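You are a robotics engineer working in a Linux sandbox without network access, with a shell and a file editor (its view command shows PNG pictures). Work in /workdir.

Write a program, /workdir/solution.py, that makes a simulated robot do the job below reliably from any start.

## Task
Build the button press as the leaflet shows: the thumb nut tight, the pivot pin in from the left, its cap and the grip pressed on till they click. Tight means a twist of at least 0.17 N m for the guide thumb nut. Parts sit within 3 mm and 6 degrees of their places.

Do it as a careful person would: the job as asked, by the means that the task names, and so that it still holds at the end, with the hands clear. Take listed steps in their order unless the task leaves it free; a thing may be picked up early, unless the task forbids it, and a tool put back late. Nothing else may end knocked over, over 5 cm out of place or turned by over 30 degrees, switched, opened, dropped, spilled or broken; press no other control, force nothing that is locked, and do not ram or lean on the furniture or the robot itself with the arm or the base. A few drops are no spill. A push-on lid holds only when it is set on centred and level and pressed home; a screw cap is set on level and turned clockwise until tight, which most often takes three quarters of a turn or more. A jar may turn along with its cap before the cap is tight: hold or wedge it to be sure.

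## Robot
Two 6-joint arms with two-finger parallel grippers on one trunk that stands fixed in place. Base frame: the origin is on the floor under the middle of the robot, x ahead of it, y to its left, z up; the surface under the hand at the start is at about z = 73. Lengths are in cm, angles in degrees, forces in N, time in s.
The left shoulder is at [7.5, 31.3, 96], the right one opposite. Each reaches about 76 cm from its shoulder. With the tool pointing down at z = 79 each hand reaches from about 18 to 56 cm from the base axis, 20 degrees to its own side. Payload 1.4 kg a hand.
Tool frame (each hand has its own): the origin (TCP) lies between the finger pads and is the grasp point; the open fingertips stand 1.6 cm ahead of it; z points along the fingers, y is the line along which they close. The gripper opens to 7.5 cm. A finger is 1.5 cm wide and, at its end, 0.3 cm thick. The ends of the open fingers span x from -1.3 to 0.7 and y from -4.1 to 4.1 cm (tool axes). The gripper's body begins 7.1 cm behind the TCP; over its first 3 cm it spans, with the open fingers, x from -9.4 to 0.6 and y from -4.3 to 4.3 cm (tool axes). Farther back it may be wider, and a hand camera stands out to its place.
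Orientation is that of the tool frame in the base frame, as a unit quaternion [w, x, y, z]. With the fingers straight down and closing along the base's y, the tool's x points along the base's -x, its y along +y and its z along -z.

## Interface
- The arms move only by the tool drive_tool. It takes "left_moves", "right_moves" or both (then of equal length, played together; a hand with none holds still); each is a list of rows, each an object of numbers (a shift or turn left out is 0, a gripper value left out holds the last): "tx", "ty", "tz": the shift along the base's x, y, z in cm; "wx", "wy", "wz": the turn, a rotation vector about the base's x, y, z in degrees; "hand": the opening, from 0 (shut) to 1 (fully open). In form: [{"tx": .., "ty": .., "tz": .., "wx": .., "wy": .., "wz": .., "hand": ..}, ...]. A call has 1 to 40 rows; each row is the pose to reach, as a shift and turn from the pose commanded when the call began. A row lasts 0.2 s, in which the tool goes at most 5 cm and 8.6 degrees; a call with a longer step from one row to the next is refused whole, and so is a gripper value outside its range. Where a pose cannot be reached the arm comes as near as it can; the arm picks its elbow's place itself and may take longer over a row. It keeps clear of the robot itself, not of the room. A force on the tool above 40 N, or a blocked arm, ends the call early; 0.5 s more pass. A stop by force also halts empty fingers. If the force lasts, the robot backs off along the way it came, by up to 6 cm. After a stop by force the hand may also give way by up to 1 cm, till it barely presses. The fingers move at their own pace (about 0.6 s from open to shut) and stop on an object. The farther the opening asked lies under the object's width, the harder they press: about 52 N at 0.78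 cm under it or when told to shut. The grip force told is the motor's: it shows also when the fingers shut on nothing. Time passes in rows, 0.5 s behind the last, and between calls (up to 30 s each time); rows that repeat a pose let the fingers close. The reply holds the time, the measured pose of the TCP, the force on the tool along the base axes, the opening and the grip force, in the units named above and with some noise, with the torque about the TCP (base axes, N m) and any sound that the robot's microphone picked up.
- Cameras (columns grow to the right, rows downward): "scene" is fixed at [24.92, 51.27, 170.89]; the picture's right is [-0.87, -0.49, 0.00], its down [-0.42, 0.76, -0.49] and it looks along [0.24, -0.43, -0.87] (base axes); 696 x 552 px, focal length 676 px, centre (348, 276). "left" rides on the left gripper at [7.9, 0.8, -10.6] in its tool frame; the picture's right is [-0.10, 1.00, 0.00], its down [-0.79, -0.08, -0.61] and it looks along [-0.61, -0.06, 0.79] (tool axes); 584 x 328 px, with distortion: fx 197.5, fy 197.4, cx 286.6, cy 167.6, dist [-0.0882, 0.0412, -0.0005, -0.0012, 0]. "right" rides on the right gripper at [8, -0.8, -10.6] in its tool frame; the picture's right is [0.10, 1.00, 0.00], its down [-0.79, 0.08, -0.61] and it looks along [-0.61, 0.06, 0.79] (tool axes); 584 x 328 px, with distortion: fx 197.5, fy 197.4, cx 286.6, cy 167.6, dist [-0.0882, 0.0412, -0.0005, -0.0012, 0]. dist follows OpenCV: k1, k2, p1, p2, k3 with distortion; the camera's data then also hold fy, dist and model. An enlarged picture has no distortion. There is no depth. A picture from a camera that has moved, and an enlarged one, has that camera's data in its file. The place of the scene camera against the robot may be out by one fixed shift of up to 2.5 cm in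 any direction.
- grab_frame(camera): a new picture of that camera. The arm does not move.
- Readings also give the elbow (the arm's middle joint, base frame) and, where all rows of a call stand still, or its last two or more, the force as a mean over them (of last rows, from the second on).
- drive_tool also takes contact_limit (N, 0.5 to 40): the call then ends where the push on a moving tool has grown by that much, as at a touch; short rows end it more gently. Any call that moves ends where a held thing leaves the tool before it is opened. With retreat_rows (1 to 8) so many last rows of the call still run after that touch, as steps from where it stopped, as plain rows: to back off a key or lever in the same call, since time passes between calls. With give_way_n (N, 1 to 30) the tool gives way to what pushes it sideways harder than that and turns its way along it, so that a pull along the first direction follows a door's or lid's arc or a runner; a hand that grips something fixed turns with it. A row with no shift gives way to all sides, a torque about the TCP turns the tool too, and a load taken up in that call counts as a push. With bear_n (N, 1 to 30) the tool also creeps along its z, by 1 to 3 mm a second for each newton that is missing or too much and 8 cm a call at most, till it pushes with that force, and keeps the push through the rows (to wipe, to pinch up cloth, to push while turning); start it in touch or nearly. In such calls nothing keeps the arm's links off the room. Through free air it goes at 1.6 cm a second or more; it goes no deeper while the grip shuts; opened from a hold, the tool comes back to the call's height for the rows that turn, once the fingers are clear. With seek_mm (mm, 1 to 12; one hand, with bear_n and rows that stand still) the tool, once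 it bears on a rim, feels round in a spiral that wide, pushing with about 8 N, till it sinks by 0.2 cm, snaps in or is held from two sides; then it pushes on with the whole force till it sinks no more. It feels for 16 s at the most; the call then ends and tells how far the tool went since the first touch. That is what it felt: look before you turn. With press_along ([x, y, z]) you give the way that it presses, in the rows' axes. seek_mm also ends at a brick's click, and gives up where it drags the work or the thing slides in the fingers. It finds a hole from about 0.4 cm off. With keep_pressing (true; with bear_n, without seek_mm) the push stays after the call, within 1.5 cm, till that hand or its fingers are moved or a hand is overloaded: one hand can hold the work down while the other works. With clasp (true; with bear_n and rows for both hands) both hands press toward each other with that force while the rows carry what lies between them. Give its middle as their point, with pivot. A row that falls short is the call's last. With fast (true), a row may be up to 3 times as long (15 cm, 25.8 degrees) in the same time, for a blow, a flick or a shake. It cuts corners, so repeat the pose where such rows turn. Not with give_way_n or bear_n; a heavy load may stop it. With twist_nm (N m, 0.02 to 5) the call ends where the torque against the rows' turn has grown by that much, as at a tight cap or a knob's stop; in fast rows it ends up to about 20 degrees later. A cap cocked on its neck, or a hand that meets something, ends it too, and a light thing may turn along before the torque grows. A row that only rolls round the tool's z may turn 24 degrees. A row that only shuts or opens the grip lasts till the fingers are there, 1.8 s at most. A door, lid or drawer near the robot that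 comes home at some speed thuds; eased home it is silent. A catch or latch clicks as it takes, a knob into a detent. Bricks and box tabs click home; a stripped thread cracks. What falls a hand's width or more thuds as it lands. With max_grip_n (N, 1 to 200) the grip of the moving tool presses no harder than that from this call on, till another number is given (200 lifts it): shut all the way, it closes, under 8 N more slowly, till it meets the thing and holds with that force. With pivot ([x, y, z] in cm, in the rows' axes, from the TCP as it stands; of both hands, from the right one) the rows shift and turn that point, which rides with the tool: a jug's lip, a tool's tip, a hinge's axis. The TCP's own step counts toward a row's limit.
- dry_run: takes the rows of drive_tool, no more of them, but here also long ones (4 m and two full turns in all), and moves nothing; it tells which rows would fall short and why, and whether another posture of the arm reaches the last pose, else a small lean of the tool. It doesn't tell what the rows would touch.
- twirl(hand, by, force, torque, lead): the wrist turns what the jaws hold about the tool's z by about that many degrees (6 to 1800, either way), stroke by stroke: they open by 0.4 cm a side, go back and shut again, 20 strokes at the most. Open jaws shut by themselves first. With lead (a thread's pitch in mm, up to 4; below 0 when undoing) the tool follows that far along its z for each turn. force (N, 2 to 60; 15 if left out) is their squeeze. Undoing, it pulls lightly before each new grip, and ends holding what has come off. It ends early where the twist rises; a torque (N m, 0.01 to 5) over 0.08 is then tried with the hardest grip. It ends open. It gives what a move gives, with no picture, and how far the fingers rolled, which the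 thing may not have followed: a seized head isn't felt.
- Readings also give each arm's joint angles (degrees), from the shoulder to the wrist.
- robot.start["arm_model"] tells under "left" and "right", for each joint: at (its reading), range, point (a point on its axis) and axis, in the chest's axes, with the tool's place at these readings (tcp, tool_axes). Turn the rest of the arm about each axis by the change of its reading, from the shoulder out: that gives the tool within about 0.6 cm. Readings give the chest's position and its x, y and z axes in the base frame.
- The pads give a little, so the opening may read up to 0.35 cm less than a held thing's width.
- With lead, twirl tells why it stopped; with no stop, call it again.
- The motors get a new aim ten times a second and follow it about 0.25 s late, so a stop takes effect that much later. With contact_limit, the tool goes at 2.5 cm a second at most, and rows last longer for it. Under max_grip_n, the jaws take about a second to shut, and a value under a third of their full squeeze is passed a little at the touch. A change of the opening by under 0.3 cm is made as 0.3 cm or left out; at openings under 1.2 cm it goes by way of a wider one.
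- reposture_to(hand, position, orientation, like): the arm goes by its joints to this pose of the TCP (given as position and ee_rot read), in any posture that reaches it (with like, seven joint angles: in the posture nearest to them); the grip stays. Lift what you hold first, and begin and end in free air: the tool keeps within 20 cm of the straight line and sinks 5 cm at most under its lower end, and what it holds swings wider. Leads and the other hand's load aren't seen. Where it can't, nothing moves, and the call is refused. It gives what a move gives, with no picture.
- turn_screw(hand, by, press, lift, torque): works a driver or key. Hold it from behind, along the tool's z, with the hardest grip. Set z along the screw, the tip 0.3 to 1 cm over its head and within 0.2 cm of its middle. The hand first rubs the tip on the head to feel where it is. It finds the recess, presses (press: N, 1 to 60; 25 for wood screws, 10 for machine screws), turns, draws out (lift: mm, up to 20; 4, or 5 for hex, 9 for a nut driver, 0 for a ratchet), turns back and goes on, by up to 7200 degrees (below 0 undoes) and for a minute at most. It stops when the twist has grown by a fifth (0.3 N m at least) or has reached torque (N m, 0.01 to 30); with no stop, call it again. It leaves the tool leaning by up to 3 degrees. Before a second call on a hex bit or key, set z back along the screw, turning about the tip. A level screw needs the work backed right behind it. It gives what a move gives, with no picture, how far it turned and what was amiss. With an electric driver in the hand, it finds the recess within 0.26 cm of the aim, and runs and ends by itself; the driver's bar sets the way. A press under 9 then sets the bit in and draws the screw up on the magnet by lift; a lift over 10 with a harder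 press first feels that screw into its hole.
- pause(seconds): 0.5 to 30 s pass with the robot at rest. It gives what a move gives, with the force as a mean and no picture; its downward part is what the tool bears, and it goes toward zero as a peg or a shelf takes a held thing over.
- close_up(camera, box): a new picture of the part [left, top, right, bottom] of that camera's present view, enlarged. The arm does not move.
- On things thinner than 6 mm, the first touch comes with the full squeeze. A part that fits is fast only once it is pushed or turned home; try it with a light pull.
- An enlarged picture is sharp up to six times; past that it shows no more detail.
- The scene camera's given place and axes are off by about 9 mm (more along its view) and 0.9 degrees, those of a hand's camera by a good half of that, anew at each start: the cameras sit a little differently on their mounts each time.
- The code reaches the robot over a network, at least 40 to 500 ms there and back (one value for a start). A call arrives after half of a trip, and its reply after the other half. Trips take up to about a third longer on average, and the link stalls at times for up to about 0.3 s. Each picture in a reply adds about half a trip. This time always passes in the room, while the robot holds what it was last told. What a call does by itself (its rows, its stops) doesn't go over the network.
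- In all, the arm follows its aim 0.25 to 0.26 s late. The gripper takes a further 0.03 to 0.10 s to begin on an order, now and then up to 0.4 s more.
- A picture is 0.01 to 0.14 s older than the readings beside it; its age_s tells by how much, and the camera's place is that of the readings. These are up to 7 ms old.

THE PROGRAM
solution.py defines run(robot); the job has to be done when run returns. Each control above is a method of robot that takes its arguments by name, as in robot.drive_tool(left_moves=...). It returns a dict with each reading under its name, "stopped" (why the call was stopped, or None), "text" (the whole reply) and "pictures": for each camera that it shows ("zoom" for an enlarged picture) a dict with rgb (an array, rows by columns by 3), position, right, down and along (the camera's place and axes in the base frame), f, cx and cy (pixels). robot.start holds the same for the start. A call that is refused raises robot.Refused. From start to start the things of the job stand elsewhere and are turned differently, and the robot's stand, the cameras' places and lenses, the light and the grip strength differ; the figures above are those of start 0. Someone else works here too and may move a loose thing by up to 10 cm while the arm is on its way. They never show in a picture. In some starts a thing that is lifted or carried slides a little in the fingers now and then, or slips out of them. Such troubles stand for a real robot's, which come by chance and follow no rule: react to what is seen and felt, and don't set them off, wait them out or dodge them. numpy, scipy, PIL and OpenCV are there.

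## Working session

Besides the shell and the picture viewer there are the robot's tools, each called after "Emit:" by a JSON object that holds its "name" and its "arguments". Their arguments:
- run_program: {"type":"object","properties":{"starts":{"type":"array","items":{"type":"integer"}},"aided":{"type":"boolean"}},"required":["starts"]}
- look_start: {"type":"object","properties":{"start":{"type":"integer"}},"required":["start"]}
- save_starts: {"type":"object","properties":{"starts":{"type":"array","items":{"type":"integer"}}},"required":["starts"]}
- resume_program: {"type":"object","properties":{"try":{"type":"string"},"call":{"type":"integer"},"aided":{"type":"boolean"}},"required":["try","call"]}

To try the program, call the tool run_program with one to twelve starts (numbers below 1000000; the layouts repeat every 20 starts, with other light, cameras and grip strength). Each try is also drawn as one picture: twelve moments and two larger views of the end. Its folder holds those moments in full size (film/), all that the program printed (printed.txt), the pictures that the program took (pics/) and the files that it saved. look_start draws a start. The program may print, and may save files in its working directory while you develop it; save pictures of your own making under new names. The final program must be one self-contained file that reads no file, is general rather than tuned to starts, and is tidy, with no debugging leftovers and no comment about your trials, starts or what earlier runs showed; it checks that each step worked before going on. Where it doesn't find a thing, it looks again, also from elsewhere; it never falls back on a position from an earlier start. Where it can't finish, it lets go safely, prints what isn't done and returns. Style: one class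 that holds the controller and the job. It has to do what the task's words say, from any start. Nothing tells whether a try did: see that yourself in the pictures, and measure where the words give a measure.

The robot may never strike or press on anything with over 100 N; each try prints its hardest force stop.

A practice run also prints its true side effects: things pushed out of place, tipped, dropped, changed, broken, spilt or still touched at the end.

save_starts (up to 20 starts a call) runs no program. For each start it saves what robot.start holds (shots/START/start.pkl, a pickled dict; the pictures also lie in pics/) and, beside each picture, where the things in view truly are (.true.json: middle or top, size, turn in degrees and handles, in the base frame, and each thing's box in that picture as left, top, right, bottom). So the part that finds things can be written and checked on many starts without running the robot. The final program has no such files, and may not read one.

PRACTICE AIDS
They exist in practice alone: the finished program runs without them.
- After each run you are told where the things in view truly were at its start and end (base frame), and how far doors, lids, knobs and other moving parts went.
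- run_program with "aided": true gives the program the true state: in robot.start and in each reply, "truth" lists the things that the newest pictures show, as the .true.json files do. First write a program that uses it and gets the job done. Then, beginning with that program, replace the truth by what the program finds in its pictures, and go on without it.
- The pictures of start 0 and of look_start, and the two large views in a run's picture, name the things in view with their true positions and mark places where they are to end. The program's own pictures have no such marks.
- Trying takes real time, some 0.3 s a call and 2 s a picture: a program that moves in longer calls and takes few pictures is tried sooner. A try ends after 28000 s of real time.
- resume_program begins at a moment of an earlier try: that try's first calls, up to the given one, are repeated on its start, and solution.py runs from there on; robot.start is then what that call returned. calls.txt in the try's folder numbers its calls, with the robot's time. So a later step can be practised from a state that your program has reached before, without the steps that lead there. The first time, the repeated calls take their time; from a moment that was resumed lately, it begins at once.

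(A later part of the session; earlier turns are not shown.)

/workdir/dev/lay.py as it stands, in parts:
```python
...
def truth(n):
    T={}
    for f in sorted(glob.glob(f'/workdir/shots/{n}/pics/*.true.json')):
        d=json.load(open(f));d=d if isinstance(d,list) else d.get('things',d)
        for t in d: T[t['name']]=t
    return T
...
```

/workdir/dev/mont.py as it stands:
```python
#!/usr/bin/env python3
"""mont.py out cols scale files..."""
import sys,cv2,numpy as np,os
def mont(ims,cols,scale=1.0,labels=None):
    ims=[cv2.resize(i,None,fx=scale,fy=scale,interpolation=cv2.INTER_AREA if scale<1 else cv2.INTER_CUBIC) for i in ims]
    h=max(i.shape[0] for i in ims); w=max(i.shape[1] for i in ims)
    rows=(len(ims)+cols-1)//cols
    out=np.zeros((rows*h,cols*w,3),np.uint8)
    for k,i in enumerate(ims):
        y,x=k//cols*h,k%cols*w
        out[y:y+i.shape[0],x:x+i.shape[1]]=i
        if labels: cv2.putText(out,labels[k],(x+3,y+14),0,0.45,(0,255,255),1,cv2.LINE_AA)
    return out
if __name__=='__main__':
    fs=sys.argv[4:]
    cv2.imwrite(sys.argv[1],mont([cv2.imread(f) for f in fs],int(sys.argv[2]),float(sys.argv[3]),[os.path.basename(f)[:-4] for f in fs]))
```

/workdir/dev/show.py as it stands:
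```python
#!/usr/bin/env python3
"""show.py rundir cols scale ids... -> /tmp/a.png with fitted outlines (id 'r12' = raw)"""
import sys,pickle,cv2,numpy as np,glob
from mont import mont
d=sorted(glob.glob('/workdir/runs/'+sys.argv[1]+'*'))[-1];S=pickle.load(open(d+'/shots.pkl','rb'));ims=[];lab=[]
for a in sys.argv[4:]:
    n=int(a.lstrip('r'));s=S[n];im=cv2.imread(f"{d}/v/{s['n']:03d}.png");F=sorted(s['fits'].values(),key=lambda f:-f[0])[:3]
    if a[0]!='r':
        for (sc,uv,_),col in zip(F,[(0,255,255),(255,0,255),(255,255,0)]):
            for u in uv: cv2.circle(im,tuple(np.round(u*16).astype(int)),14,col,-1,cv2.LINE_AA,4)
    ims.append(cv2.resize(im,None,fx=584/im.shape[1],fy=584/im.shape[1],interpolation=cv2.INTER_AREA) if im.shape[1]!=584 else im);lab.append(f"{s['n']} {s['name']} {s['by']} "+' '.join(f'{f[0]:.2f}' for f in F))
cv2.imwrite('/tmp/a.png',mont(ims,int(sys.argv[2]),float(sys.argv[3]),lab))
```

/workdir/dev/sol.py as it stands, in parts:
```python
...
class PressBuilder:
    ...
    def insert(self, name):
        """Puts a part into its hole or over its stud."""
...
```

```bash
cd /workdir; grep -v "^   v\|drag\|settle\|survey" runs/040_start3/log.txt | cut -c1-175 | sed -n '1,200p'
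```

```text
[#4 t=11 real=11 cpu=3] find_frame [] None
[#51 t=76 real=76 cpu=20] CHECKPOINT ready call 51
[#51 t=76 real=76 cpu=20] CHECKPOINT home call 51
[#64 t=76 real=86 cpu=23] STEP die
[#64 t=76 real=87 cpu=23] plan die right 35 None
[#75 t=112 real=97 cpu=24] take right die True gap 2.27 [ 59.  61.  68.  45. -34. 104.]
   #89 rock [-0.14  0.01  1.04] -> [-0.08  0.09  0.1   0.25  0.19 -0.07] [-0.2  0.1 -3.9]
[#89 t=140 real=121 cpu=25] enter ['right'] None
[#89 t=140 real=121 cpu=25] lower ['right'] True
[#97 t=158 real=132 cpu=27] see_seated ['die'] -0.024265421400258447
[#97 t=158 real=132 cpu=27] DONE die (array([0.03, 0.03, 5.9 ]), 0, 26.0)
[#97 t=158 real=132 cpu=27] CHECKPOINT die call 97
[#110 t=166 real=145 cpu=30] STEP guide
[#110 t=166 real=145 cpu=30] plan guide right 15 None
[#123 t=184 real=154 cpu=31] take right guide True gap 4.37 [-33.  62.  66.  68.  -5.  21.]
[#142 t=204 real=176 cpu=32] enter ['right'] None
   #143 lower [ 0.04 -0.23  1.58] -> [ 0.12 -0.22 -0.04 -0.58  0.11 -0.33] [ 1.2  1.5 -7.5]
[#143 t=206 real=178 cpu=32] lower ['right'] True
[#151 t=221 real=187 cpu=34] see_seated ['guide'] -0.03597828972544903
[#151 t=221 real=187 cpu=34] DONE guide (array([6.33, 0.  , 6.8 ]), 0, -88.0)
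[#151 t=221 real=187 cpu=34] CHECKPOINT guide call 151
[#163 t=229 real=199 cpu=37] STEP nut
[#163 t=229 real=199 cpu=37] plan nut right 0 None
[#175 t=245 real=207 cpu=37] take right nut True gap 2.38 [-35.  22. 130.  28.   0. -95.]
   #197 rock [-0.11  0.06  1.36] -> [-0.28 -0.03  0.44  0.14  0.17 -0.26] [-0.7 -1.1  0.1]
[#197 t=268 real=229 cpu=39] enter ['right'] None
[#197 t=268 real=229 cpu=39] lower ['right'] True
[#204 t=275 real=235 cpu=40] see_seated ['nut'] 0.6444371269313223
   ! #283 drive_tool stopped in row 12 (right hand): the torque grew by the amount asked; the commanded pose is now the measured one ['stopped in row 12 (right hand): the torq
   ! #285 drive_tool stopped in row 3 (right hand): the torque grew by the amount asked; the commanded pose is now the measured one ['stopped in row 3 (right hand): the torque
   ! #287 drive_tool stopped in row 3 (right hand): the torque grew by the amount asked; the commanded pose is now the measured one ['stopped in row 3 (right hand): the torque
[#290 t=618 real=550 cpu=41] tighten_nut [] True
[#290 t=618 real=550 cpu=41] DONE nut (array([ 6.63, -0.01,  7.2 ]), 0, 33.0)
[#290 t=618 real=550 cpu=41] CHECKPOINT nut call 290
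[#302 t=632 real=565 cpu=45] STEP bush
[#302 t=632 real=565 cpu=45] plan bush right 30 None
[#313 t=652 real=574 cpu=46] take right bush True gap 2.65 [63. 61. 61. 30. -1. -3.]
   #326 rock [-0.11 -0.05  2.85] -> [-0.11 -0.11  1.87 -1.24  0.35  0.3 ] [-1.2 -0.3 -1.4]
[#326 t=671 real=595 cpu=47] enter ['right'] None
   #327 lower [-0.11 -0.11  1.87] -> [ 0.   -0.15  0.83  0.03  0.22  0.03] [ 0.3 -0.2 -2.2]
[#327 t=673 real=598 cpu=47] lower ['right'] True
[#334 t=686 real=607 cpu=48] see_seated ['bush'] 0.11332593439574623
[#334 t=686 real=607 cpu=48] DONE bush (array([ 0.03,  0.03, 16.5 ]), 0, -153.0)
[#334 t=686 real=607 cpu=48] CHECKPOINT bush call 334
[#344 t=694 real=618 cpu=51] STEP spring
[#344 t=694 real=618 cpu=52] plan spring right 25 None
[#356 t=715 real=628 cpu=52] take right spring True gap 2.11 [ 48.  22. 132.   1.   1.   2.]
   #377 put_spring [ 0.17 -0.09  0.38] -> [ 0.11  0.12  0.31  0.25 -0.14  0.07] [ 0.3  0.7 -2.8]
[#384 t=742 real=656 cpu=55] see_seated ['spring'] 0.05866401122909792
[#384 t=742 real=656 cpu=55] DONE spring (array([ 0.04,  0.23, 19.5 ]), 0, -3.0)
[#384 t=742 real=656 cpu=55] CHECKPOINT spring call 384
[#394 t=756 real=669 cpu=58] STEP ram
[#394 t=756 real=669 cpu=58] plan ram left 50 None
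[#406 t=773 real=678 cpu=59] take left ram True gap 2.48 [-10.  23. 125. -14.  -0.  -0.]
   #427 put_ram [-0.03 -0.01  9.64] -> [-0.05 -0.28  5.52  0.32  1.34 -0.66] [-1.7  2.7  4.9]
   #446 put_ram [0.12 0.11 7.35] -> [-0.22 -0.14  4.88  0.06  0.85 -0.16] [ 1.8 -1.9 -4.2]
   #447 lower [-0.22 -0.14  4.88] -> [ 0.    0.09  0.27 -0.24 -0.05  0.09] [ 2.4 -2.1 -5.8]
[#447 t=808 real=727 cpu=61] lower ['left'] True
[#455 t=820 real=736 cpu=62] see_seated ['ram'] 0.19929432609939113
[#455 t=820 real=736 cpu=62] DONE ram (array([ 0.03,  0.03, 16.7 ]), 0, 106.0)
[#455 t=820 real=736 cpu=62] CHECKPOINT ram call 455
[#463 t=828 real=745 cpu=65] STEP lever
[#463 t=828 real=745 cpu=65] plan lever right 25 None
[#475 t=845 real=754 cpu=65] take right lever True gap 1.58 [  6.  21. 133.  24.  25.  81.]
   #496 put_lever [ 0.33 -0.04  2.61] -> [ 0.42  0.17  2.51  2.36 -0.26 -0.77] [ 3.   1.5 -4.9]
   #505 put_lever [ 0.07 -0.04  2.87] -> [ 0.17 -0.22  0.27 -1.19  0.51  0.16] [ 0.8  0.1 -0.2]
   #512 put_lever [0.01 0.04 0.22] -> [-0.01  0.06  0.09  0.65 -0.23 -0.01] [ 0.  -0.   0.4]
[#519 t=889 real=808 cpu=68] see_seated ['lever'] 0.07166916137194335
[#519 t=889 real=808 cpu=68] DONE lever (array([ 0.02, -1.97, 22.7 ]), 90, -87.0)
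[#519 t=889 real=808 cpu=68] CHECKPOINT lever call 519
[#527 t=903 real=818 cpu=70] STEP pin
[#527 t=903 real=818 cpu=70] plan pin left 20 None
[#542 t=920 real=826 cpu=71] take left pin True gap 1.87 [-24.  29. 101.  33.   1.   4.]
   #562 rock [-0.05  0.07  4.74] -> [ 0.12 -0.07  4.89  0.06 -0.25 -0.35] [-0.3 -2.5  1.3]
   #563 rock [ 0.12 -0.07  4.89] -> [ 0.11 -0.14  4.9   0.03 -0.13  0.07] [-0.5 -1.3  1. ]
   #583 rock [-0.15  0.16  4.65] -> [ 0.2  -0.04  4.77 -0.04 -0.16  0.01] [-0.2 -2.1  0.9]
   #584 rock [ 0.2  -0.04  4.77] -> [ 0.11 -0.08  4.83  0.1   0.09  0.11] [-0.1 -1.5  1. ]
   #603 lean_in [ 0.23 -0.08  5.55] -> [-0.18  0.13  4.56 -0.14  0.44  0.01] [ 1.1 -7.7 -0.7]
[#603 t=980 real=891 cpu=74] enter ['left'] None
   #604 lower [-0.18  0.13  4.56] -> [-0.1  -0.   -0.23 -0.17 -0.25 -0.09] [ 0.6 -6.9 -0.4]
[#604 t=983 real=896 cpu=74] lower ['left'] True
[#610 t=988 real=903 cpu=75] see_seated ['pin'] 0.0035697588605003716
[#610 t=988 real=903 cpu=75] DONE pin (array([-0.08,  5.55, 22.7 ]), 90, 3.0)
[#610 t=988 real=903 cpu=75] CHECKPOINT pin call 610
[#617 t=1002 real=914 cpu=77] STEP cap
[#617 t=1002 real=914 cpu=77] plan cap right 20 None
[#632 t=1020 real=923 cpu=78] take right cap True gap 1.85 [ -1.  40. 102.  18.   0.   0.]
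   #689 rock [ 0.17 -0.1   0.88] -> [ 0.29 -0.05  0.51 -0.04  0.5  -0.48] [-2.  -0.4  0.8]
[#689 t=1069 real=997 cpu=80] enter ['right'] None
   #690 lower [ 0.29 -0.05  0.51] -> [ 0.27 -0.2   0.11 -0.08  0.27 -0.66] [ 1.7  6.5 -0.9]
[#690 t=1071 real=1001 cpu=80] lower ['right'] True
   press True l at [-4.08  5.5  22.8 ] q [-27.  37.  94. -20. -58. -17.] maxlead [3.5 0.  1.4 3.  1.3 0.2] r at [ 4.18  5.39 22.15] q [ -3.  49.  75.  66.  68. -75.] maxlead [
   press True l at [-3.79  5.31 22.86] q [-27.  37.  93. -19. -58. -17.] maxlead [5.9 0.  2.  5.3 1.8 0.1] r at [ 3.97  5.32 22.23] q [ -2.  48.  76.  65.  68. -76.] maxlead [
   press True l at [-4.01  5.56 22.8 ] q [-27.  37.  94. -20. -58. -17.] maxlead [7.  0.5 1.7 6.5 2.6 0.2] r at [ 3.91  5.46 22.12] q [ -2.  50.  75.  67.  70. -74.] maxlead [
[#693 t=1080 real=1022 cpu=80] press ['right', 'left'] False
[#702 t=1091 real=1039 cpu=81] see_seated ['cap'] 0.01806672533153808
[#717 t=1111 real=1055 cpu=82] snap_cap [] False
[#717 t=1111 real=1055 cpu=82] TROUBLE cap the cap is not fast
[#717 t=1111 real=1055 cpu=82] recover [Trouble('the cap is not fast')] None
[#722 t=1117 real=1062 cpu=84] STEP cap
[#726 t=1125 real=1066 cpu=85] see_seated ['cap'] 0.04042703828405436
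[#740 t=1140 real=1079 cpu=86] snap_cap [] False
[#740 t=1140 real=1079 cpu=86] TROUBLE cap the cap is not fast
[#740 t=1140 real=1079 cpu=86] recover [Trouble('the cap is not fast')] None
[#745 t=1145 real=1086 cpu=88] STEP cap
[#749 t=1154 real=1091 cpu=89] see_seated ['cap'] -0.025026064359316536
[#763 t=1169 real=1104 cpu=89] snap_cap [] False
[#763 t=1169 real=1104 cpu=89] TROUBLE cap the cap is not fast
[#763 t=1169 real=1104 cpu=89] recover [Trouble('the cap is not fast')] None
[#768 t=1174 real=1111 cpu=91] STEP cap
[#772 t=1182 real=1115 cpu=92] see_seated ['cap'] 0.036446629505448414
[#786 t=1196 real=1128 cpu=93] snap_cap [] False
[#786 t=1196 real=1128 cpu=93] TROUBLE cap the cap is not fast
[#786 t=1196 real=1128 cpu=93] recover [Trouble('the cap is not fast')] None
[#791 t=1202 real=1135 cpu=95] STEP cap
[#795 t=1210 real=1139 cpu=96] see_seated ['cap'] -0.05797598600967824
   ! #808 drive_tool None ['heard: snap']
[#811 t=1231 real=1159 cpu=97] snap_cap [] True
[#811 t=1231 real=1159 cpu=97] DONE cap (array([ 2.82,  5.5 , 22.7 ]), 90, 2.0)
[#811 t=1231 real=1159 cpu=97] CHECKPOINT cap call 811
[#816 t=1237 real=1167 cpu=99] STEP grip
[#816 t=1237 real=1168 cpu=100] plan grip right 45 None
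[#827 t=1253 real=1178 cpu=101] take right grip True gap 2.07 [ -5.  47.  95.   7. -24. -33.]
   #868 rock [ 0.11 -0.44  3.84] -> [ 0.33  0.32  3.34  0.88 -1.59 -0.78] [-0.3 -0.1 -0.3]
   #887 lean_in [ 0.05 -0.07  4.22] -> [ 0.4  -0.15  3.65  0.61 -1.06  0.35] [-2.5 -0.1  1.2]
   #888 rock [ 0.4  -0.15  3.65] -> [ 0.28  0.29  3.23  0.86 -1.24 -0.64] [ 0.8 -0.1 -0.7]
[#888 t=1308 real=1244 cpu=104] enter ['right'] None
   #889 lower [0.28 0.29 3.23] -> [ 0.16  0.58 -0.08  1.01 -0.78 -0.91] [ 6.9  0.5 -3. ]
[#889 t=1310 real=1249 cpu=104] lower ['right'] True
   ! #891 drive_tool None ['heard: thud']
[#902 t=1328 real=1268 cpu=108] see_seated ['grip'] None
[#902 t=1328 real=1268 cpu=108] forget ['grip'] None
[#902 t=1328 real=1268 cpu=108] TROUBLE grip the grip is not at its place
[#902 t=1328 real=1268 cpu=108] recover [Lost('the grip is not at its place')] None
[#918 t=1357 real=1294 cpu=118] inspect_loose ['grip'] None
[#918 t=1357 real=1294 cpu=118] STEP grip
[#918 t=1357 real=1295 cpu=118] plan grip right 80 None
[#929 t=1370 real=1303 cpu=119] take right grip True gap 2.05 [ 56.  47.  89.  41.  -2. -28.]
   #948 rock [0.02 0.03 3.9 ] -> [-0.03 -0.03  3.88 -0.33  0.22 -0.13] [ 3.8  0.1 -0. ]
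   #949 rock [-0.03 -0.03  3.88] -> [-0.06 -0.02  3.87 -0.3  -0.17 -0.03] [ 3.8  0.2 -0. ]
   #960 rock [-0.12 -0.12  3.96] -> [-0.05 -0.14  3.92 -0.36  0.31 -0.1 ] [ 3.5 -0.2  1.4]
   #968 lean_in [-0.01 -0.02  4.44] -> [ 0.23 -0.07  3.94 -0.33 -0.05  0.59] [ 3.1 -0.1  0.7]
   #969 rock [ 0.23 -0.07  3.94] -> [-0.07 -0.09  3.9  -0.23  0.4   0.18] [3.6 0.1 0.9]
   #980 rock [ 0.06 -0.07  3.89] -> [-0.07 -0.1   3.92  0.03  0.    0.05] [ 3.3 -0.3  2.1]
   #990 lean_in [-0.16  0.03  4.41] -> [-0.46  0.1   2.28  3.17 -0.27 -1.08] [ 0.4 -0.6  2.1]
   #1007 rock [-0.07  0.06  4.01] -> [-0.07 -0.02  3.89  0.05 -0.06 -0.12] [ 3.4 -0.1  1. ]
   #1008 rock [-0.07 -0.02  3.89] -> [-0.1  -0.02  3.87 -0.16 -0.09 -0.02] [ 3.7 -0.1  0.9]
   #1018 lean_in [-0.03 -0.09  4.23] -> [-0.03 -0.02  3.9  -0.23  0.13  0.37] [ 3.8  0.6 -1.3]
   #1019 rock [-0.03 -0.02  3.9 ] -> [ 0.09 -0.13  3.92 -0.21  0.06  0.16] [ 3.3 -0.1  1.9]
   #1030 rock [ 0.03 -0.06  3.95] -> [ 0.05 -0.04  3.89 -0.1   0.04  0.22] [3.5 0.2 0.9]
   #1031 rock [ 0.05 -0.04  3.89] -> [ 0.   -0.08  3.94 -0.11 -0.35  0.22] [ 3.4 -0.   1.6]
   #1042 lean_in [-0.03 -0.03  4.33] -> [ 0.2   0.11  3.98 -0.06 -0.05  0.7 ] [ 3.7  1.  -1.5]
   #1043 rock [0.2  0.11 3.98] -> [ 0.05 -0.    3.9  -0.07 -0.29  0.07] [3.6 0.2 0.6]
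   #1044 rock [ 0.05 -0.    3.9 ] -> [-0.01 -0.02  3.9  -0.24 -0.04 -0.15] [ 3.7 -0.   0.8]
[#1045 t=1493 real=1551 cpu=125] enter TROUBLE the grip does not go in
[#1045 t=1493 real=1551 cpu=125] TROUBLE grip the grip does not go in
[#1051 t=1502 real=1561 cpu=125] set_down ['right'] None
[#1051 t=1502 real=1561 cpu=125] recover [Trouble('the grip does not go in')] None
[#1057 t=1516 real=1573 cpu=128] STEP grip
[#1057 t=1516 real=1573 cpu=128] plan grip right 45 None
[#1069 t=1532 real=1584 cpu=128] take right grip True gap 2.11 [-14.  19. 142.   5.  37.  73.]
   #1087 rock [0.01 0.05 3.93] -> [-0.07 -0.11  3.92 -0.25  0.09 -0.26] [ 4.9  1.  -0.6]
   #1097 rock [ 0.1  -0.1   3.98] -> [ 0.08 -0.01  3.99 -0.35 -0.14 -0.14] [ 4.9  1.  -1.2]
   #1109 lean_in [0.03 0.03 4.35] -> [ 0.13  0.53  2.83  2.86 -0.79  0.17] [-0.4 -0.1  0.5]
   #1124 rock [-0.05 -0.06  4.07] -> [-0.13 -0.09  4.02 -0.41  0.29 -0.37] [ 4.9  0.5 -0.3]
   #1141 lean_in [0.09 0.03 4.22] -> [-0.13  0.84  2.67  3.08 -0.18 -0.06] [-0.7 -0.2  1.6]
   #1155 rock [ 0.09 -0.    4.07] -> [-0.08 -0.05  4.1  -0.03  0.17 -0.3 ] [ 5.7  1.7 -1.6]
   #1164 lean_in [0.09 0.11 4.24] -> [-0.11  0.81  2.7   3.27 -0.35  0.4 ] [-0.9 -0.2  1.8]
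   #1180 rock [ 0.26 -0.21  4.11] -> [ 0.16 -0.26  4.06 -0.14 -0.17  0.41] [3.7 0.7 0.6]
   #1191 lean_in [-0.01 -0.03  4.29] -> [-0.23 -0.    4.16 -0.74  0.59 -0.52] [ 5.6  0.8 -1.3]
   #1192 rock [-0.23 -0.    4.16] -> [-0.22 -0.01  4.15 -0.54  0.35 -0.4 ] [ 4.3  0.2 -0.5]
[#1193 t=1648 real=1768 cpu=135] enter TROUBLE the grip does not go in
[#1193 t=1648 real=1768 cpu=135] TROUBLE grip the grip does not go in
[#1193 t=1648 real=1769 cpu=136] set_down TROUBLE no place to set the grip down
[#1193 t=1648 real=1769 cpu=136] recover TROUBLE no place to set the grip down
Traceback (most recent call last):
  File "solution.py", line 2557, in guarded
    try: f()
         ~^^
  File "solution.py", line 2416, in build
    self.persist(self.do_step, name)
    ~~~~~~~~~~~~^^^^^^^^^^^^^^^^^^^^
  File "solution.py", line 2399, in persist
    self.recover(trouble)
    ~~~~~~~~~~~~^^^^^^^^^
  File "solution.py", line 2564, in recover
    if s.troubles>PATIENCE: raise RuntimeError('too many troubles')
                            ^^^^^^^^^^^^^^^^^^^^^^^^^^^^^^^^^^^^^^^
RuntimeError: too many troubles

[#1193 t=1648 real=1769 cpu=136] END
```

```bash
cd /workdir; for s in 0 12; do echo == $s; grep -v "^   v\|drag\|settle\|survey\|CHECKP\|STEP" runs/040_start$s/log.txt | cut -c1-150 | sed -n '1,/spring could not be taken/p' | grep -v "enter \[\|lower \[" | head -75; done
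```

```text
== 0
[#4 t=10 real=10 cpu=3] find_frame [] None
[#47 t=70 real=70 cpu=19] plan lever right 0 [ 42.17 -65.06]
[#61 t=100 real=81 cpu=20] take right lever True gap 1.59 [  7.  32. 117.  32.  -0. -99.]
[#67 t=113 real=96 cpu=20] set_down ['right'] None
[#81 t=119 real=111 cpu=24] plan guide right 25 [ 36.05 -31.35]
[#95 t=143 real=123 cpu=25] take right guide True gap 4.37 [11. 63. 62. 38. 15. 39.]
[#101 t=153 real=131 cpu=25] set_down ['right'] None
[#115 t=161 real=146 cpu=29] haul from [  53.17    2.64 -171.82] ([53.7, 4.1], -170.0, 0) to [ 47.18  -8.12 -85.56] 23
[#115 t=161 real=147 cpu=29]   grasp left [ 0.   0.2 15.8] tilt 30.0 spin 180.0 23 to [ 47.18  -8.12 -85.56] effort 0.85
   ! #125 drive_tool stopped in row 7 (left hand): the arm was blocked; the commanded pose is now the measured one ['stopped in row 7 (left hand): the
[#128 t=190 real=161 cpu=30] hauled [  47.79    0.65 -124.24] ([47.9, 2.4], -122.0, 0)
[#142 t=197 real=179 cpu=35] haul from [  47.2     1.13 -123.8 ] ([47.9, 2.4], -122.0, 0) to [ 47.02  -7.78 -85.49] 13
[#142 t=197 real=179 cpu=35]   grasp right [ 0.   5.5 21. ] tilt 30.0 spin -90.0 7 to [  47.22   -3.4  -105.01] effort 1.08
   ! #151 drive_tool stopped in row 7 (right hand): the arm was blocked; the commanded pose is now the measured one ['stopped in row 7 (right hand): t
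[#154 t=225 real=191 cpu=36] hauled [  45.91   -1.45 -102.26] ([45.9, 0.1], -101.0, 0)
   ! #155 drive_tool None ["left hand out of reach, approached as far as the arm can: row 12 (row 12: the arm would meet the robot's body; short by 2.
   ! #158 drive_tool None ["right hand out of reach, approached as far as the arm can: row 28 (row 28: the arm can't take that pose from this posture;
[#173 t=249 real=214 cpu=41] haul from [  45.18   -1.14 -102.2 ] ([45.9, 0.1], -101.0, 0) to [ 47.02  -7.78 -85.49] 8
[#173 t=249 real=214 cpu=41]   grasp right [ 0.   0.2 15.8] tilt 30.0 spin 180.0 8 to [ 47.02  -7.78 -85.49] effort 0.96
[#187 t=278 real=229 cpu=42] hauled [ 46.59  -7.21 -84.39] ([47.1, -5.7], -83.0, 0)
[#214 t=285 real=256 cpu=50] plan die left 40 None
   ! #216 drive_tool None ["left hand out of reach, approached as far as the arm can: row 4 (row 4: the arm would meet the robot's body; short by 0.4 
[#229 t=315 real=265 cpu=50] take left die True gap 2.27 [-29.  58.  78.  52.  40. -79.]
[#245 t=336 real=283 cpu=52] see_seated ['die'] -0.0488848046388739
[#245 t=336 real=283 cpu=52] DONE die (array([0.02, 0.03, 5.9 ]), 0, -150.0)
[#258 t=345 real=297 cpu=56] plan guide right 25 None
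[#269 t=364 real=307 cpu=57] take right guide True gap 4.37 [-17.  39. 117.  36.  22. -63.]
   #291 rock [ 0.13 -0.31  2.07] -> [ 0.11 -0.2   0.95 -0.67 -0.84  0.18] [-1.2 -1.9  1.3]
[#299 t=399 real=344 cpu=60] see_seated ['guide'] -0.10659530144585005
[#299 t=399 real=344 cpu=60] DONE guide (array([ 6.36, -0.04,  6.8 ]), 0, -82.0)
[#312 t=414 real=362 cpu=64] plan nut right 0 None
[#321 t=430 real=369 cpu=64] take right nut True gap 2.35 [ -6.  46.  92.  43.  -0. -93.]
[#345 t=459 real=393 cpu=66] see_seated ['nut'] 0.6558307800415832
   ! #442 drive_tool stopped in row 6 (right hand): the torque grew by the amount asked; the commanded pose is now the measured one ['stopped in row 6
   ! #444 drive_tool stopped in row 3 (right hand): the torque grew by the amount asked; the commanded pose is now the measured one ['stopped in row 3
   ! #446 drive_tool stopped in row 3 (right hand): the torque grew by the amount asked; the commanded pose is now the measured one ['stopped in row 3
[#449 t=839 real=740 cpu=69] tighten_nut [] True
[#449 t=839 real=740 cpu=69] DONE nut (array([6.57, 0.03, 7.2 ]), 0, 5.0)
[#461 t=854 real=756 cpu=72] plan bush left 35 None
[#474 t=874 real=765 cpu=72] take left bush True gap 2.7 [-7. 65. 57. 27.  9. 13.]
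[#494 t=902 real=792 cpu=74] see_seated ['bush'] 0.13437298020447486
[#494 t=902 real=792 cpu=74] DONE bush (array([ 0.02,  0.03, 16.5 ]), 0, -161.0)
[#505 t=917 real=805 cpu=77] plan spring right 25 None
[#515 t=936 real=813 cpu=78] take right spring True gap 2.13 [58. 49. 87. 20.  1.  1.]
   #544 put_spring [-0.02 -0.05  0.38] -> [-0.01 -0.12 -0.13 -0.3   0.02 -0.24] [ 1.5  0.3 -3.8]
   ! #546 drive_tool None ['heard: thud']
   ! #547 drive_tool None ['heard: thud']
[#558 t=984 real=851 cpu=82] see_seated ['spring'] None
[#558 t=984 real=851 cpu=82] forget ['spring'] None
[#558 t=984 real=851 cpu=82] TROUBLE spring the spring is not at its place
[#558 t=984 real=851 cpu=82] recover [Lost('the spring is not at its place')] None
[#594 t=1018 real=890 cpu=95] inspect_loose ['spring'] None
[#647 t=1062 real=947 cpu=119] inspect_loose ['spring'] None
[#647 t=1062 real=948 cpu=120] plan spring left 110 [39.76 26.93]
[#660 t=1089 real=962 cpu=121] take left spring False gap 4.24 [-36.  44. 111.  42. -11.  33.]
[#670 t=1096 real=976 cpu=126] plan spring left 110 [36.76 17.93]
[#680 t=1118 real=985 cpu=126] take left spring False gap 4.21 [-36.  42. 115.  39. -11.  34.]
[#690 t=1125 real=999 cpu=132] plan spring left 120 [41.87 36.19]
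[#701 t=1148 real=1009 cpu=133] take left spring False gap 4.24 [-33.  49. 108.  49. -16.  28.]
[#711 t=1155 real=1022 cpu=138] plan spring left 120 [36.13 18.81]
[#721 t=1177 real=1031 cpu=138] take left spring False gap 4.21 [-30.  48. 111.  48. -14.  25.]
[#731 t=1184 real=1045 cpu=143] plan spring left 120 [35.24 13.07]
[#740 t=1204 real=1054 cpu=143] take left spring False gap 4.24 [-28.  50. 107.  51. -13.  24.]
[#750 t=1212 real=1068 cpu=148] plan spring left 110 [39.13 18.81]
[#762 t=1235 real=1078 cpu=148] take left spring False gap 4.21 [-28.  37. 122.  39.  -9.  24.]
[#772 t=1242 real=1093 cpu=154] plan spring left 120 [35.24 10.07]
[#782 t=1264 real=1102 cpu=155] take left spring False gap 4.21 [-22.  48. 110.  50. -10.  18.]
[#792 t=1271 real=1115 cpu=158] TROUBLE spring the spring could not be taken
== 12
[#4 t=11 real=11 cpu=3] find_frame [] None
[#59 t=79 real=100 cpu=35] plan bush right 0 [ 39. -58.]
[#69 t=127 real=111 cpu=35] take right bush True gap 2.62 [ 38.  51.  78.  52.   1. -98.]
[#75 t=139 real=122 cpu=36] set_down ['right'] None
[#89 t=145 real=136 cpu=39] plan cap right 0 [36.  8.]
[#99 t=164 real=144 cpu=40] take right cap True gap 1.89 [   3.   37.  109.   35.    0. -103.]
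[#106 t=181 real=158 cpu=40] set_down ['right'] None
[#120 t=190 real=175 cpu=44] haul from [ 55.13 -10.51 -91.8 ] ([54.0, -9.7], -91.0, 0) to [ 47.4  -10.45 -86.15] 9
[#120 t=190 real=175 cpu=44]   grasp right [ 0.   0.2 15.8] tilt 60.0 spin 180.0 9 to [ 47.4  -10.45 -86.15] effort 0.38
[#132 t=218 real=189 cpu=45] hauled [ 47.39 -10.21 -85.5 ] ([46.1, -9.3], -84.0, 0)
[#159 t=226 real=216 cpu=52] plan die left 40 None
[#173 t=258 real=227 cpu=53] take left die True gap 2.27 [-37.  50.  91.  37.  40. -94.]
   #182 rock [0.06 0.11 1.11] -> [-0.1  -0.21  0.03 -1.08  0.77 -0.68] [-1.7  1.4 -2. ]
[#191 t=296 real=251 cpu=55] see_seated ['die'] 0.04550273411750538
[#191 t=296 real=251 cpu=55] DONE die (array([-0.1 ,  0.02,  5.9 ]), 0, -149.0)
[#204 t=303 real=263 cpu=59] plan guide right 30 [ 50.97 -30.65]
[#218 t=326 real=273 cpu=59] take right guide True gap 4.38 [  2.  65.  59.  35. -19. -37.]
[#224 t=337 real=282 cpu=60] set_down ['right'] None
[#224 t=337 real=282 cpu=60] plan guide right 25 None
[#237 t=354 real=291 cpu=61] take right guide True gap 4.38 [ 10.  58.  79.  47. -24.  85.]
   #266 lean_in [-0.02  0.02  2.53] -> [ 0.14  0.14  2.48 -0.26  0.41 -0.4 ] [-0.2  3.3 -6.4]
   #286 lean_in [0.26 0.04 2.36] -> [ 0.21 -0.02  0.76 -0.03 -1.29  0.22] [-0.4 -3.5  2.1]
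   #288 rock [ 0.19 -0.06  0.38] -> [ 0.01 -0.02  0.08 -0.28  0.64 -0.49] [-1.1 -1.3 -1.5]
[#295 t=421 real=367 cpu=65] see_seated ['guide'] -0.16633154901744263
[#295 t=421 real=367 cpu=65] DONE guide (array([6.14, 0.07, 6.8 ]), 0, -85.0)
[#308 t=435 real=382 cpu=69] plan nut right 15 None
[#323 t=458 real=391 cpu=69] take right nut True gap 2.34 [ -17.   67.   54.   56.   16. -103.]
   #336 rock [-0.15 -0.17  1.43] -> [-0.06  0.    0.65 -0.23 -0.49  0.17] [ 0.5 -1.3 -1.3]
[#343 t=495 real=424 cpu=72] see_seated ['nut'] 0.6615338414376595
   ! #462 drive_tool stopped in row 8 (right hand): the torque grew by the amount asked; the commanded pose is now the measured one ['stopped in row 8
   ! #464 drive_tool stopped in row 4 (right hand): the torque grew by the amount asked; the commanded pose is now the measured one ['stopped in row 4
   ! #467 drive_tool stopped in row 4 (right hand): the torque grew by the amount asked; the commanded pose is now the measured one ['stopped in row 4
[#470 t=925 real=816 cpu=74] tighten_nut [] True
[#470 t=925 real=816 cpu=74] DONE nut (array([6.53, 0.03, 7.2 ]), 0, -11.0)
[#481 t=932 real=827 cpu=77] plan bush right 25 None
[#490 t=948 real=834 cpu=77] take right bush True gap 2.66 [-40.  35. 107.  14.   1.   4.]
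   #505 rock [0.02 0.08 2.65] -> [ 0.11  0.    0.84  1.14 -1.01 -0.12] [-1.2 -0.7  2.1]
[#513 t=983 real=864 cpu=79] see_seated ['bush'] 0.07978647913836312
[#513 t=983 real=864 cpu=79] DONE bush (array([-0.  ,  0.01, 16.5 ]), 0, -45.0)
[#523 t=991 real=874 cpu=82] plan spring left 35 None
[#536 t=1014 real=885 cpu=83] take left spring True gap 2.13 [-26.  52.  86.   8.  -3.  -4.]
   #557 put_spring [-0.26  0.27 -0.05] -> [-0.02  0.04 -0.03  0.45  0.56  0.12] [ 2.5 -2.5 -3.4]
[#570 t=1059 real=925 cpu=87] see_seated ['spring'] None
[#570 t=1059 real=925 cpu=87] forget ['spring'] None
[#570 t=1059 real=925 cpu=87] TROUBLE spring the spring is not at its place
[#570 t=1059 real=925 cpu=87] recover [Lost('the spring is not at its place')] None
[#647 t=1142 real=1019 cpu=122] inspect_loose ['spring'] None
   ! #648 drive_tool None ["right hand out of reach, approached as far as the arm can: row 33 (row 33: the arm would meet the robot's body; short by 0
[#678 t=1177 real=1054 cpu=133] inspect_loose ['spring'] None
[#708 t=1215 real=1092 cpu=146] inspect_loose ['spring'] None
[#736 t=1243 real=1125 cpu=159] inspect_loose ['spring'] None
[#789 t=1293 real=1185 cpu=181] recover [Trouble('the spring is nowhere to be seen')] None
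[#921 t=1417 real=1348 cpu=247] inspect_loose ['spring'] None
[#946 t=1437 real=1376 cpu=258] inspect_loose ['spring'] None
[#973 t=1462 real=1407 cpu=271] recover [Trouble('the spring is nowhere to be seen')] None
   ! #974 drive_tool None ["left hand out of reach, approached as far as the arm can: row 28 (row 28: the arm would meet the robot's body; short by 0.
[#1063 t=1557 real=1521 cpu=310] inspect_loose ['spring'] None
[#1063 t=1557 real=1521 cpu=310] plan spring left 65 None
[#1073 t=1580 real=1534 cpu=311] take left spring False gap 4.23 [-26.  50. 101.  52. -11.  23.]
[#1083 t=1587 real=1547 cpu=314] plan spring left 65 None
[#1092 t=1607 real=1555 cpu=315] take left spring False gap 4.23 [-25.  49. 104.  51.  -9.  22.]
[#1102 t=1614 real=1568 cpu=318] plan spring left 60 None
[#1114 t=1636 real=1578 cpu=318] take left spring False gap 4.17 [-26.  55.  95.  58. -12.  21.]
[#1124 t=1643 real=1592 cpu=322] plan spring left 65 None
[#1132 t=1662 real=1600 cpu=322] take left spring False gap 4.17 [-25.  50. 103.  50. -10.  22.]
[#1142 t=1669 real=1613 cpu=326] plan spring left 60 None
[#1151 t=1690 real=1621 cpu=327] take left spring False gap 4.2 [-27.  55.  95.  58. -12.  22.]
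[#1161 t=1696 real=1633 cpu=330] plan spring left 65 None
[#1171 t=1717 real=1641 cpu=330] take left spring False gap 4.23 [-26.  48. 103.  52. -10.  22.]
[#1181 t=1724 real=1653 cpu=334] plan spring left 65 None
[#1189 t=1743 real=1660 cpu=335] take left spring False gap 4.2 [-24.  49. 104.  50.  -9.  21.]
[#1198 t=1750 real=1673 cpu=338] TROUBLE spring the spring could not be taken
```

```bash
cd /workdir; grep -v "drag\|settle\|CHECKP\|STEP" runs/040_start5/log.txt | cut -c1-170 | sed -n '/plan lever/,$p' | grep -v "^   v.* loose 0\.[4-9]" | head -24
```

```text
[#73 t=70 real=144 cpu=63] plan lever right 0 [ 47.32 -52.57]
   v59 right held True 0.87 [-0.23  0.16  0.08] [ 0.58 -0.03  0.26]
[#85 t=149 real=155 cpu=64] take right lever True gap 1.59 [26. 45. 96. 40.  0. 60.]
   ! #86 drive_tool stopped in row 7 (right hand): the held thing left the tool; the commanded pose is now the measured one ['stopped in row 7 (right hand): the held thin
[#86 t=152 real=158 cpu=64] forget ['lever'] None
[#86 t=152 real=158 cpu=64] set_down TROUBLE the lever slipped out of the right hand
[#86 t=152 real=158 cpu=64] recover [Lost('the lever slipped out of the right hand')] None
   v60 scene frame ok 0.62 [-0.  0. -0. -0.  0.  0.]
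[#106 t=178 real=189 cpu=78] inspect_loose ['lever'] None
[#106 t=178 real=189 cpu=78] survey 17 pics; sought ['lever'] errors {} frame [ 63.48  -9.8  -14.41] ([63.6, -10.0], -15.0, 0)
[#106 t=178 real=189 cpu=78] recover [Trouble('there is no way to take the lever')] None
   v77 scene frame ok 0.63 [ 0.  0. -0. -0.  0.  0.]
[#120 t=190 real=204 cpu=82] survey 13 pics; sought [] errors {} frame [ 63.48  -9.8  -14.41] ([63.6, -10.0], -15.0, 0)
[#120 t=190 real=205 cpu=82] recover [Trouble('there is no way to take the lever')] None
   v90 scene frame ok 0.63 [-0.  0.  0. -0. -0.  0.]
[#133 t=190 real=216 cpu=86] survey 13 pics; sought [] errors {} frame [ 63.48  -9.8  -14.41] ([63.6, -10.0], -15.0, 0)
[#133 t=190 real=217 cpu=86] recover [Trouble('there is no way to take the lever')] None
   v103 scene frame ok 0.62 [-0.  0.  0.  0. -0.  0.]
[#146 t=190 real=227 cpu=90] survey 13 pics; sought [] errors {} frame [ 63.48  -9.8  -14.41] ([63.6, -10.0], -15.0, 0)
[#146 t=190 real=228 cpu=90] recover [Trouble('there is no way to take the lever')] None
   v116 scene frame ok 0.63 [ 0. -0. -0. -0.  0. -0.]
[#159 t=190 real=238 cpu=93] survey 13 pics; sought [] errors {} frame [ 63.48  -9.8  -14.41] ([63.6, -10.0], -15.0, 0)
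[#159 t=190 real=239 cpu=94] recover [Trouble('there is no way to take the lever')] None
   v129 scene frame ok 0.63 [-0.  0. -0.  0.  0.  0.]
```

```bash
cd /workdir; for s in 0 12; do sed -n '/take .* spring True/,/see_seated .*spring/p' runs/040_start$s/log.txt | cut -c1-130 | head -32; done
```

```text
[#515 t=936 real=813 cpu=78] take right spring True gap 2.13 [58. 49. 87. 20.  1.  1.]
   v213 right frame ok 0.71 [-0.01  0.    0.01 -0.    0.    0.  ]
   v214 right held True 0.43 [0.01 0.01 0.  ] [ 0.05 -0.21  0.  ]
   v215 left frame ok 0.55 [ 0.36 -0.07  0.    0.    0.   -0.29]
   v216 left held True 0.47 [ 0.   -0.09  0.1 ] [ 1.18 -0.14  0.03]
   settle in 4
   v217 right frame ok 0.75 [-0.32  0.19  0.02 -0.    0.    0.3 ]
   v218 right held True 0.49 [ 0.04  0.01 -0.01] [ 0.04  0.01 -0.04]
   v219 left frame ok 0.56 [ 0.03  0.01  0.    0.    0.   -0.09]
   v220 left held True 0.62 [ 0.01  0.51 -0.07] [0.62 0.25 0.  ]
   settle in 3
   v221 right frame ok 0.72 [-0.02  0.04  0.   -0.    0.    0.04]
   v222 right held True 0.46 [ 0.01 -0.16 -0.32] [-1.21  0.27 -0.01]
   v223 left frame ok 0.54 [ 0.  0.  0. -0.  0.  0.]
   v224 left held True 0.58 [0.01 0.56 0.05] [ 1.79 -0.14  0.01]
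   settle in 4
   #544 put_spring [-0.02 -0.05  0.38] -> [-0.01 -0.12 -0.13 -0.3   0.02 -0.24] [ 1.5  0.3 -3.8]
   ! #546 drive_tool None ['heard: thud']
   ! #547 drive_tool None ['heard: thud']
   v225 right frame ok 0.61 [-0.08  0.06  0.01 -0.    0.    0.06]
   v227 right frame ok 0.67 [-0.04  0.04  0.01 -0.   -0.    0.07]
   v229 right frame ok 0.66 [-0.    0.01 -0.    0.    0.    0.04]
[#558 t=984 real=851 cpu=82] see_seated ['spring'] None
[#536 t=1014 real=885 cpu=83] take left spring True gap 2.13 [-26.  52.  86.   8.  -3.  -4.]
   v213 left frame ok 0.60 [-0.   -0.    0.01 -0.01  0.01  0.01]
   v214 left held True 0.43 [ 0.03  0.01 -0.01] [ 0.36  0.29 -0.03]
   v215 right frame ok 0.49 [ 0.02 -0.   -0.03 -0.01  0.01 -0.01]
   v216 right held False 0.39 [0. 0. 0.] [0. 0. 0.]
   settle in 4
   v217 left frame ok 0.63 [-0.   -0.    0.01 -0.    0.    0.01]
   v218 left held True 0.49 [-0.07 -0.04 -0.  ] [0.04 0.21 0.01]
   v219 right frame ok 0.49 [ 0.01  0.   -0.01 -0.   -0.   -0.  ]
   v220 right held True 0.43 [ 0.17  0.12 -0.03] [ 0.21 -0.35 -0.01]
   settle in 4
   #557 put_spring [-0.26  0.27 -0.05] -> [-0.02  0.04 -0.03  0.45  0.56  0.12] [ 2.5 -2.5 -3.4]
   v221 right frame ok 0.53 [-0.02  0.01  0.01 -0.01 -0.    0.02]
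   v223 right frame ok 0.48 [-0.02  0.01  0.02 -0.01  0.    0.02]
   v225 right frame ok 0.51 [-0.01  0.    0.01 -0.   -0.01  0.01]
[#570 t=1059 real=925 cpu=87] see_seated ['spring'] None
```

```bash
cd /workdir/dev; python show.py 040_start0 4 0.8 214 216 r220 220 222 224 r226 r228; cp /tmp/a.png /tmp/b.png; python show.py 040_start12 4 0.8 214 216 218 220 r222 222 224 226; python -c "
import cv2,numpy as np
a,b=cv2.imread('/tmp/b.png'),cv2.imread('/tmp/a.png');cv2.imwrite('/tmp/a.png',np.vstack([a,b]))"
```

```text
(no output)
```

View /tmp/a.png

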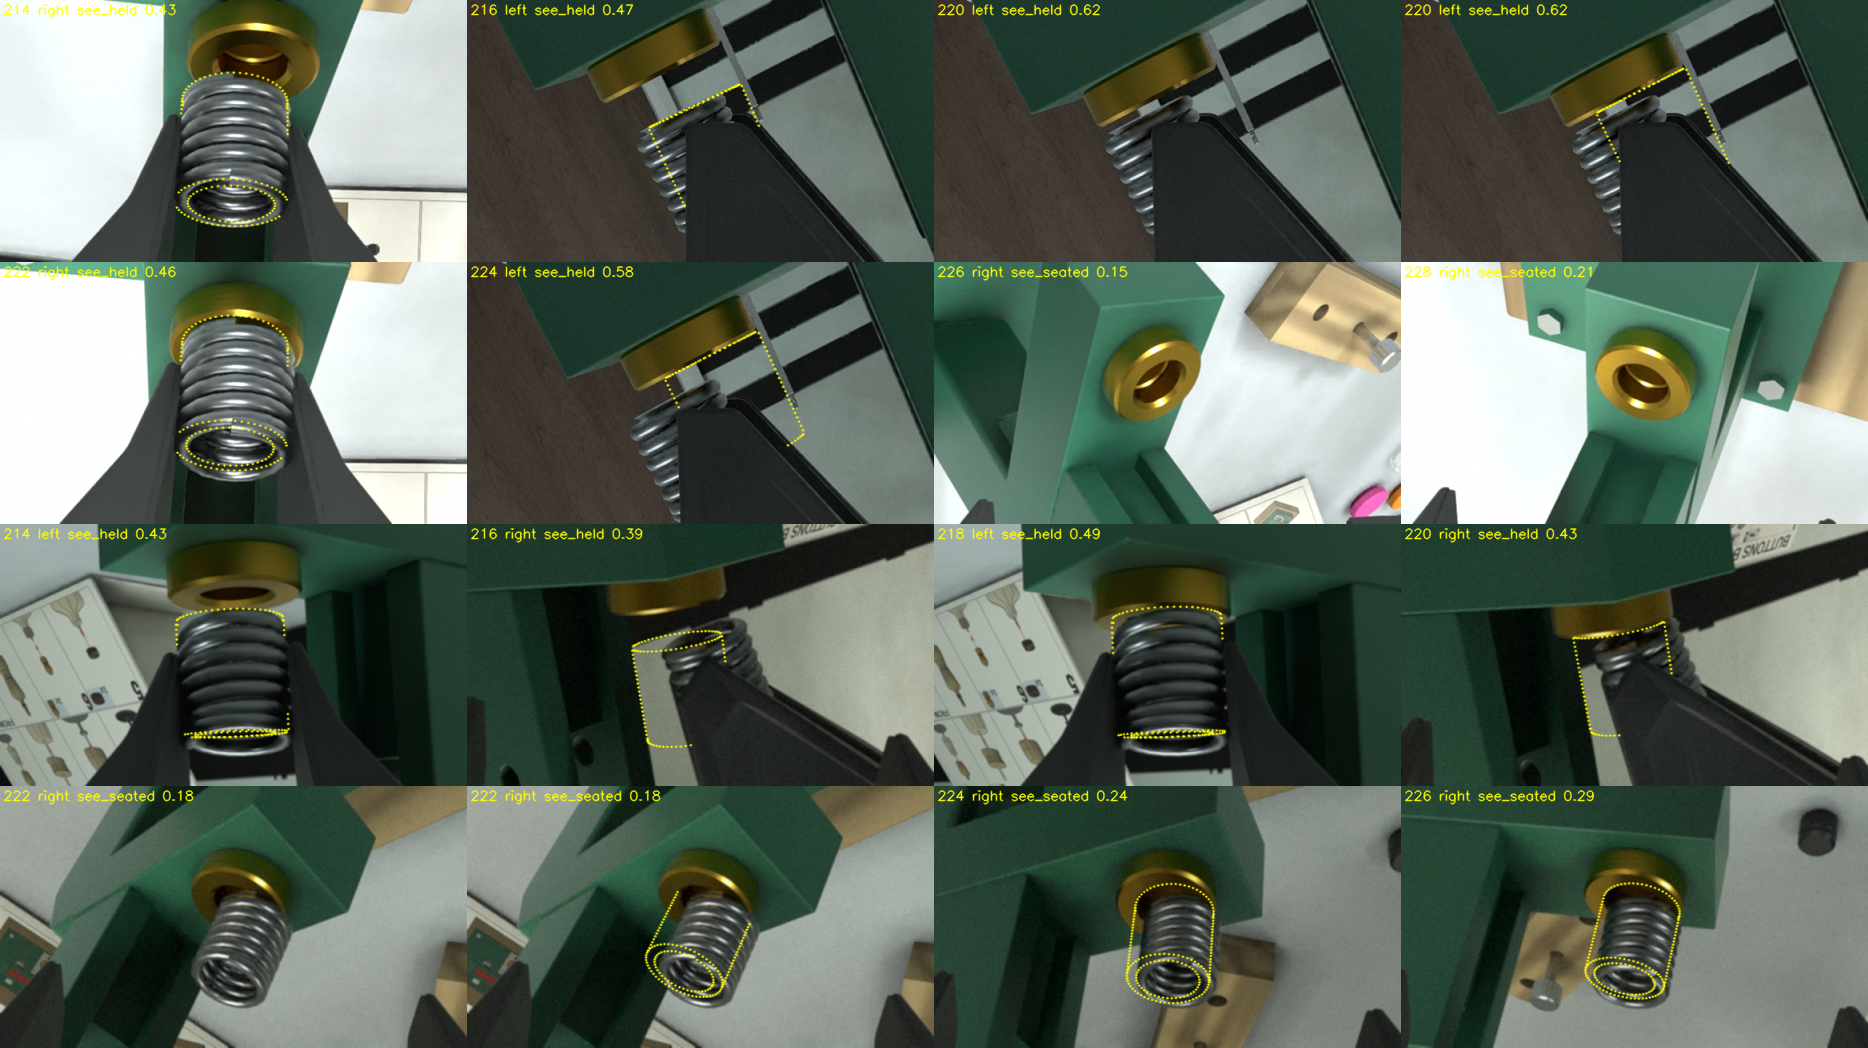

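```bash
cd /workdir; python - <<'E'
import cv2,numpy as np
L=[('040_start0',214,(190,60,400,310)),('040_start12',214,(190,70,400,320)),('040_start12',222,(205,70,415,320)),('040_start12',210,(180,40,390,290)),('040_start12',211,(180,40,390,290)),('040_start12',212,(180,40,390,290))]
ims=[cv2.resize(cv2.imread(f'runs/{r}/v/{n:03d}.png')[b[1]:b[3],b[0]:b[2]],None,fx=2.2,fy=2.2,interpolation=cv2.INTER_CUBIC) for r,n,b in L]
ims=[np.uint8(255*(i/255.)**.7) for i in ims]
cv2.imwrite('/tmp/a.png',np.vstack([np.hstack(ims[:3]),np.hstack(ims[3:])]))
E
grep "v21[012] " runs/040_start12/log.txt;  grep "v21[012] " runs/040_start0/log.txt; python - <<'E'
import sys;sys.path.insert(0,'/workdir/dev')
from lay import truth
print({tuple(truth(n)['return spring']['size']) for n in range(20) if 'return spring' in truth(n)})
E
```

```text
   v210 spring loose 0.59 [ 0.16 -0.39 -0.57]
   v211 spring loose 0.49 [0.12 0.1  0.05]
   v212 left held True 0.44 [-0.17 -0.09 -0.13] [-11.98   9.    -0.02]
   v210 spring loose 0.65 [-0.    0.27  0.05]
   v211 spring loose 0.50 [-0.03  0.02 -0.09]
   v212 right held True 0.55 [ 0.01 -0.02  0.13] [-0.41 -0.53 -0.04]
{(2.2, 2.2, 2.4)}
```

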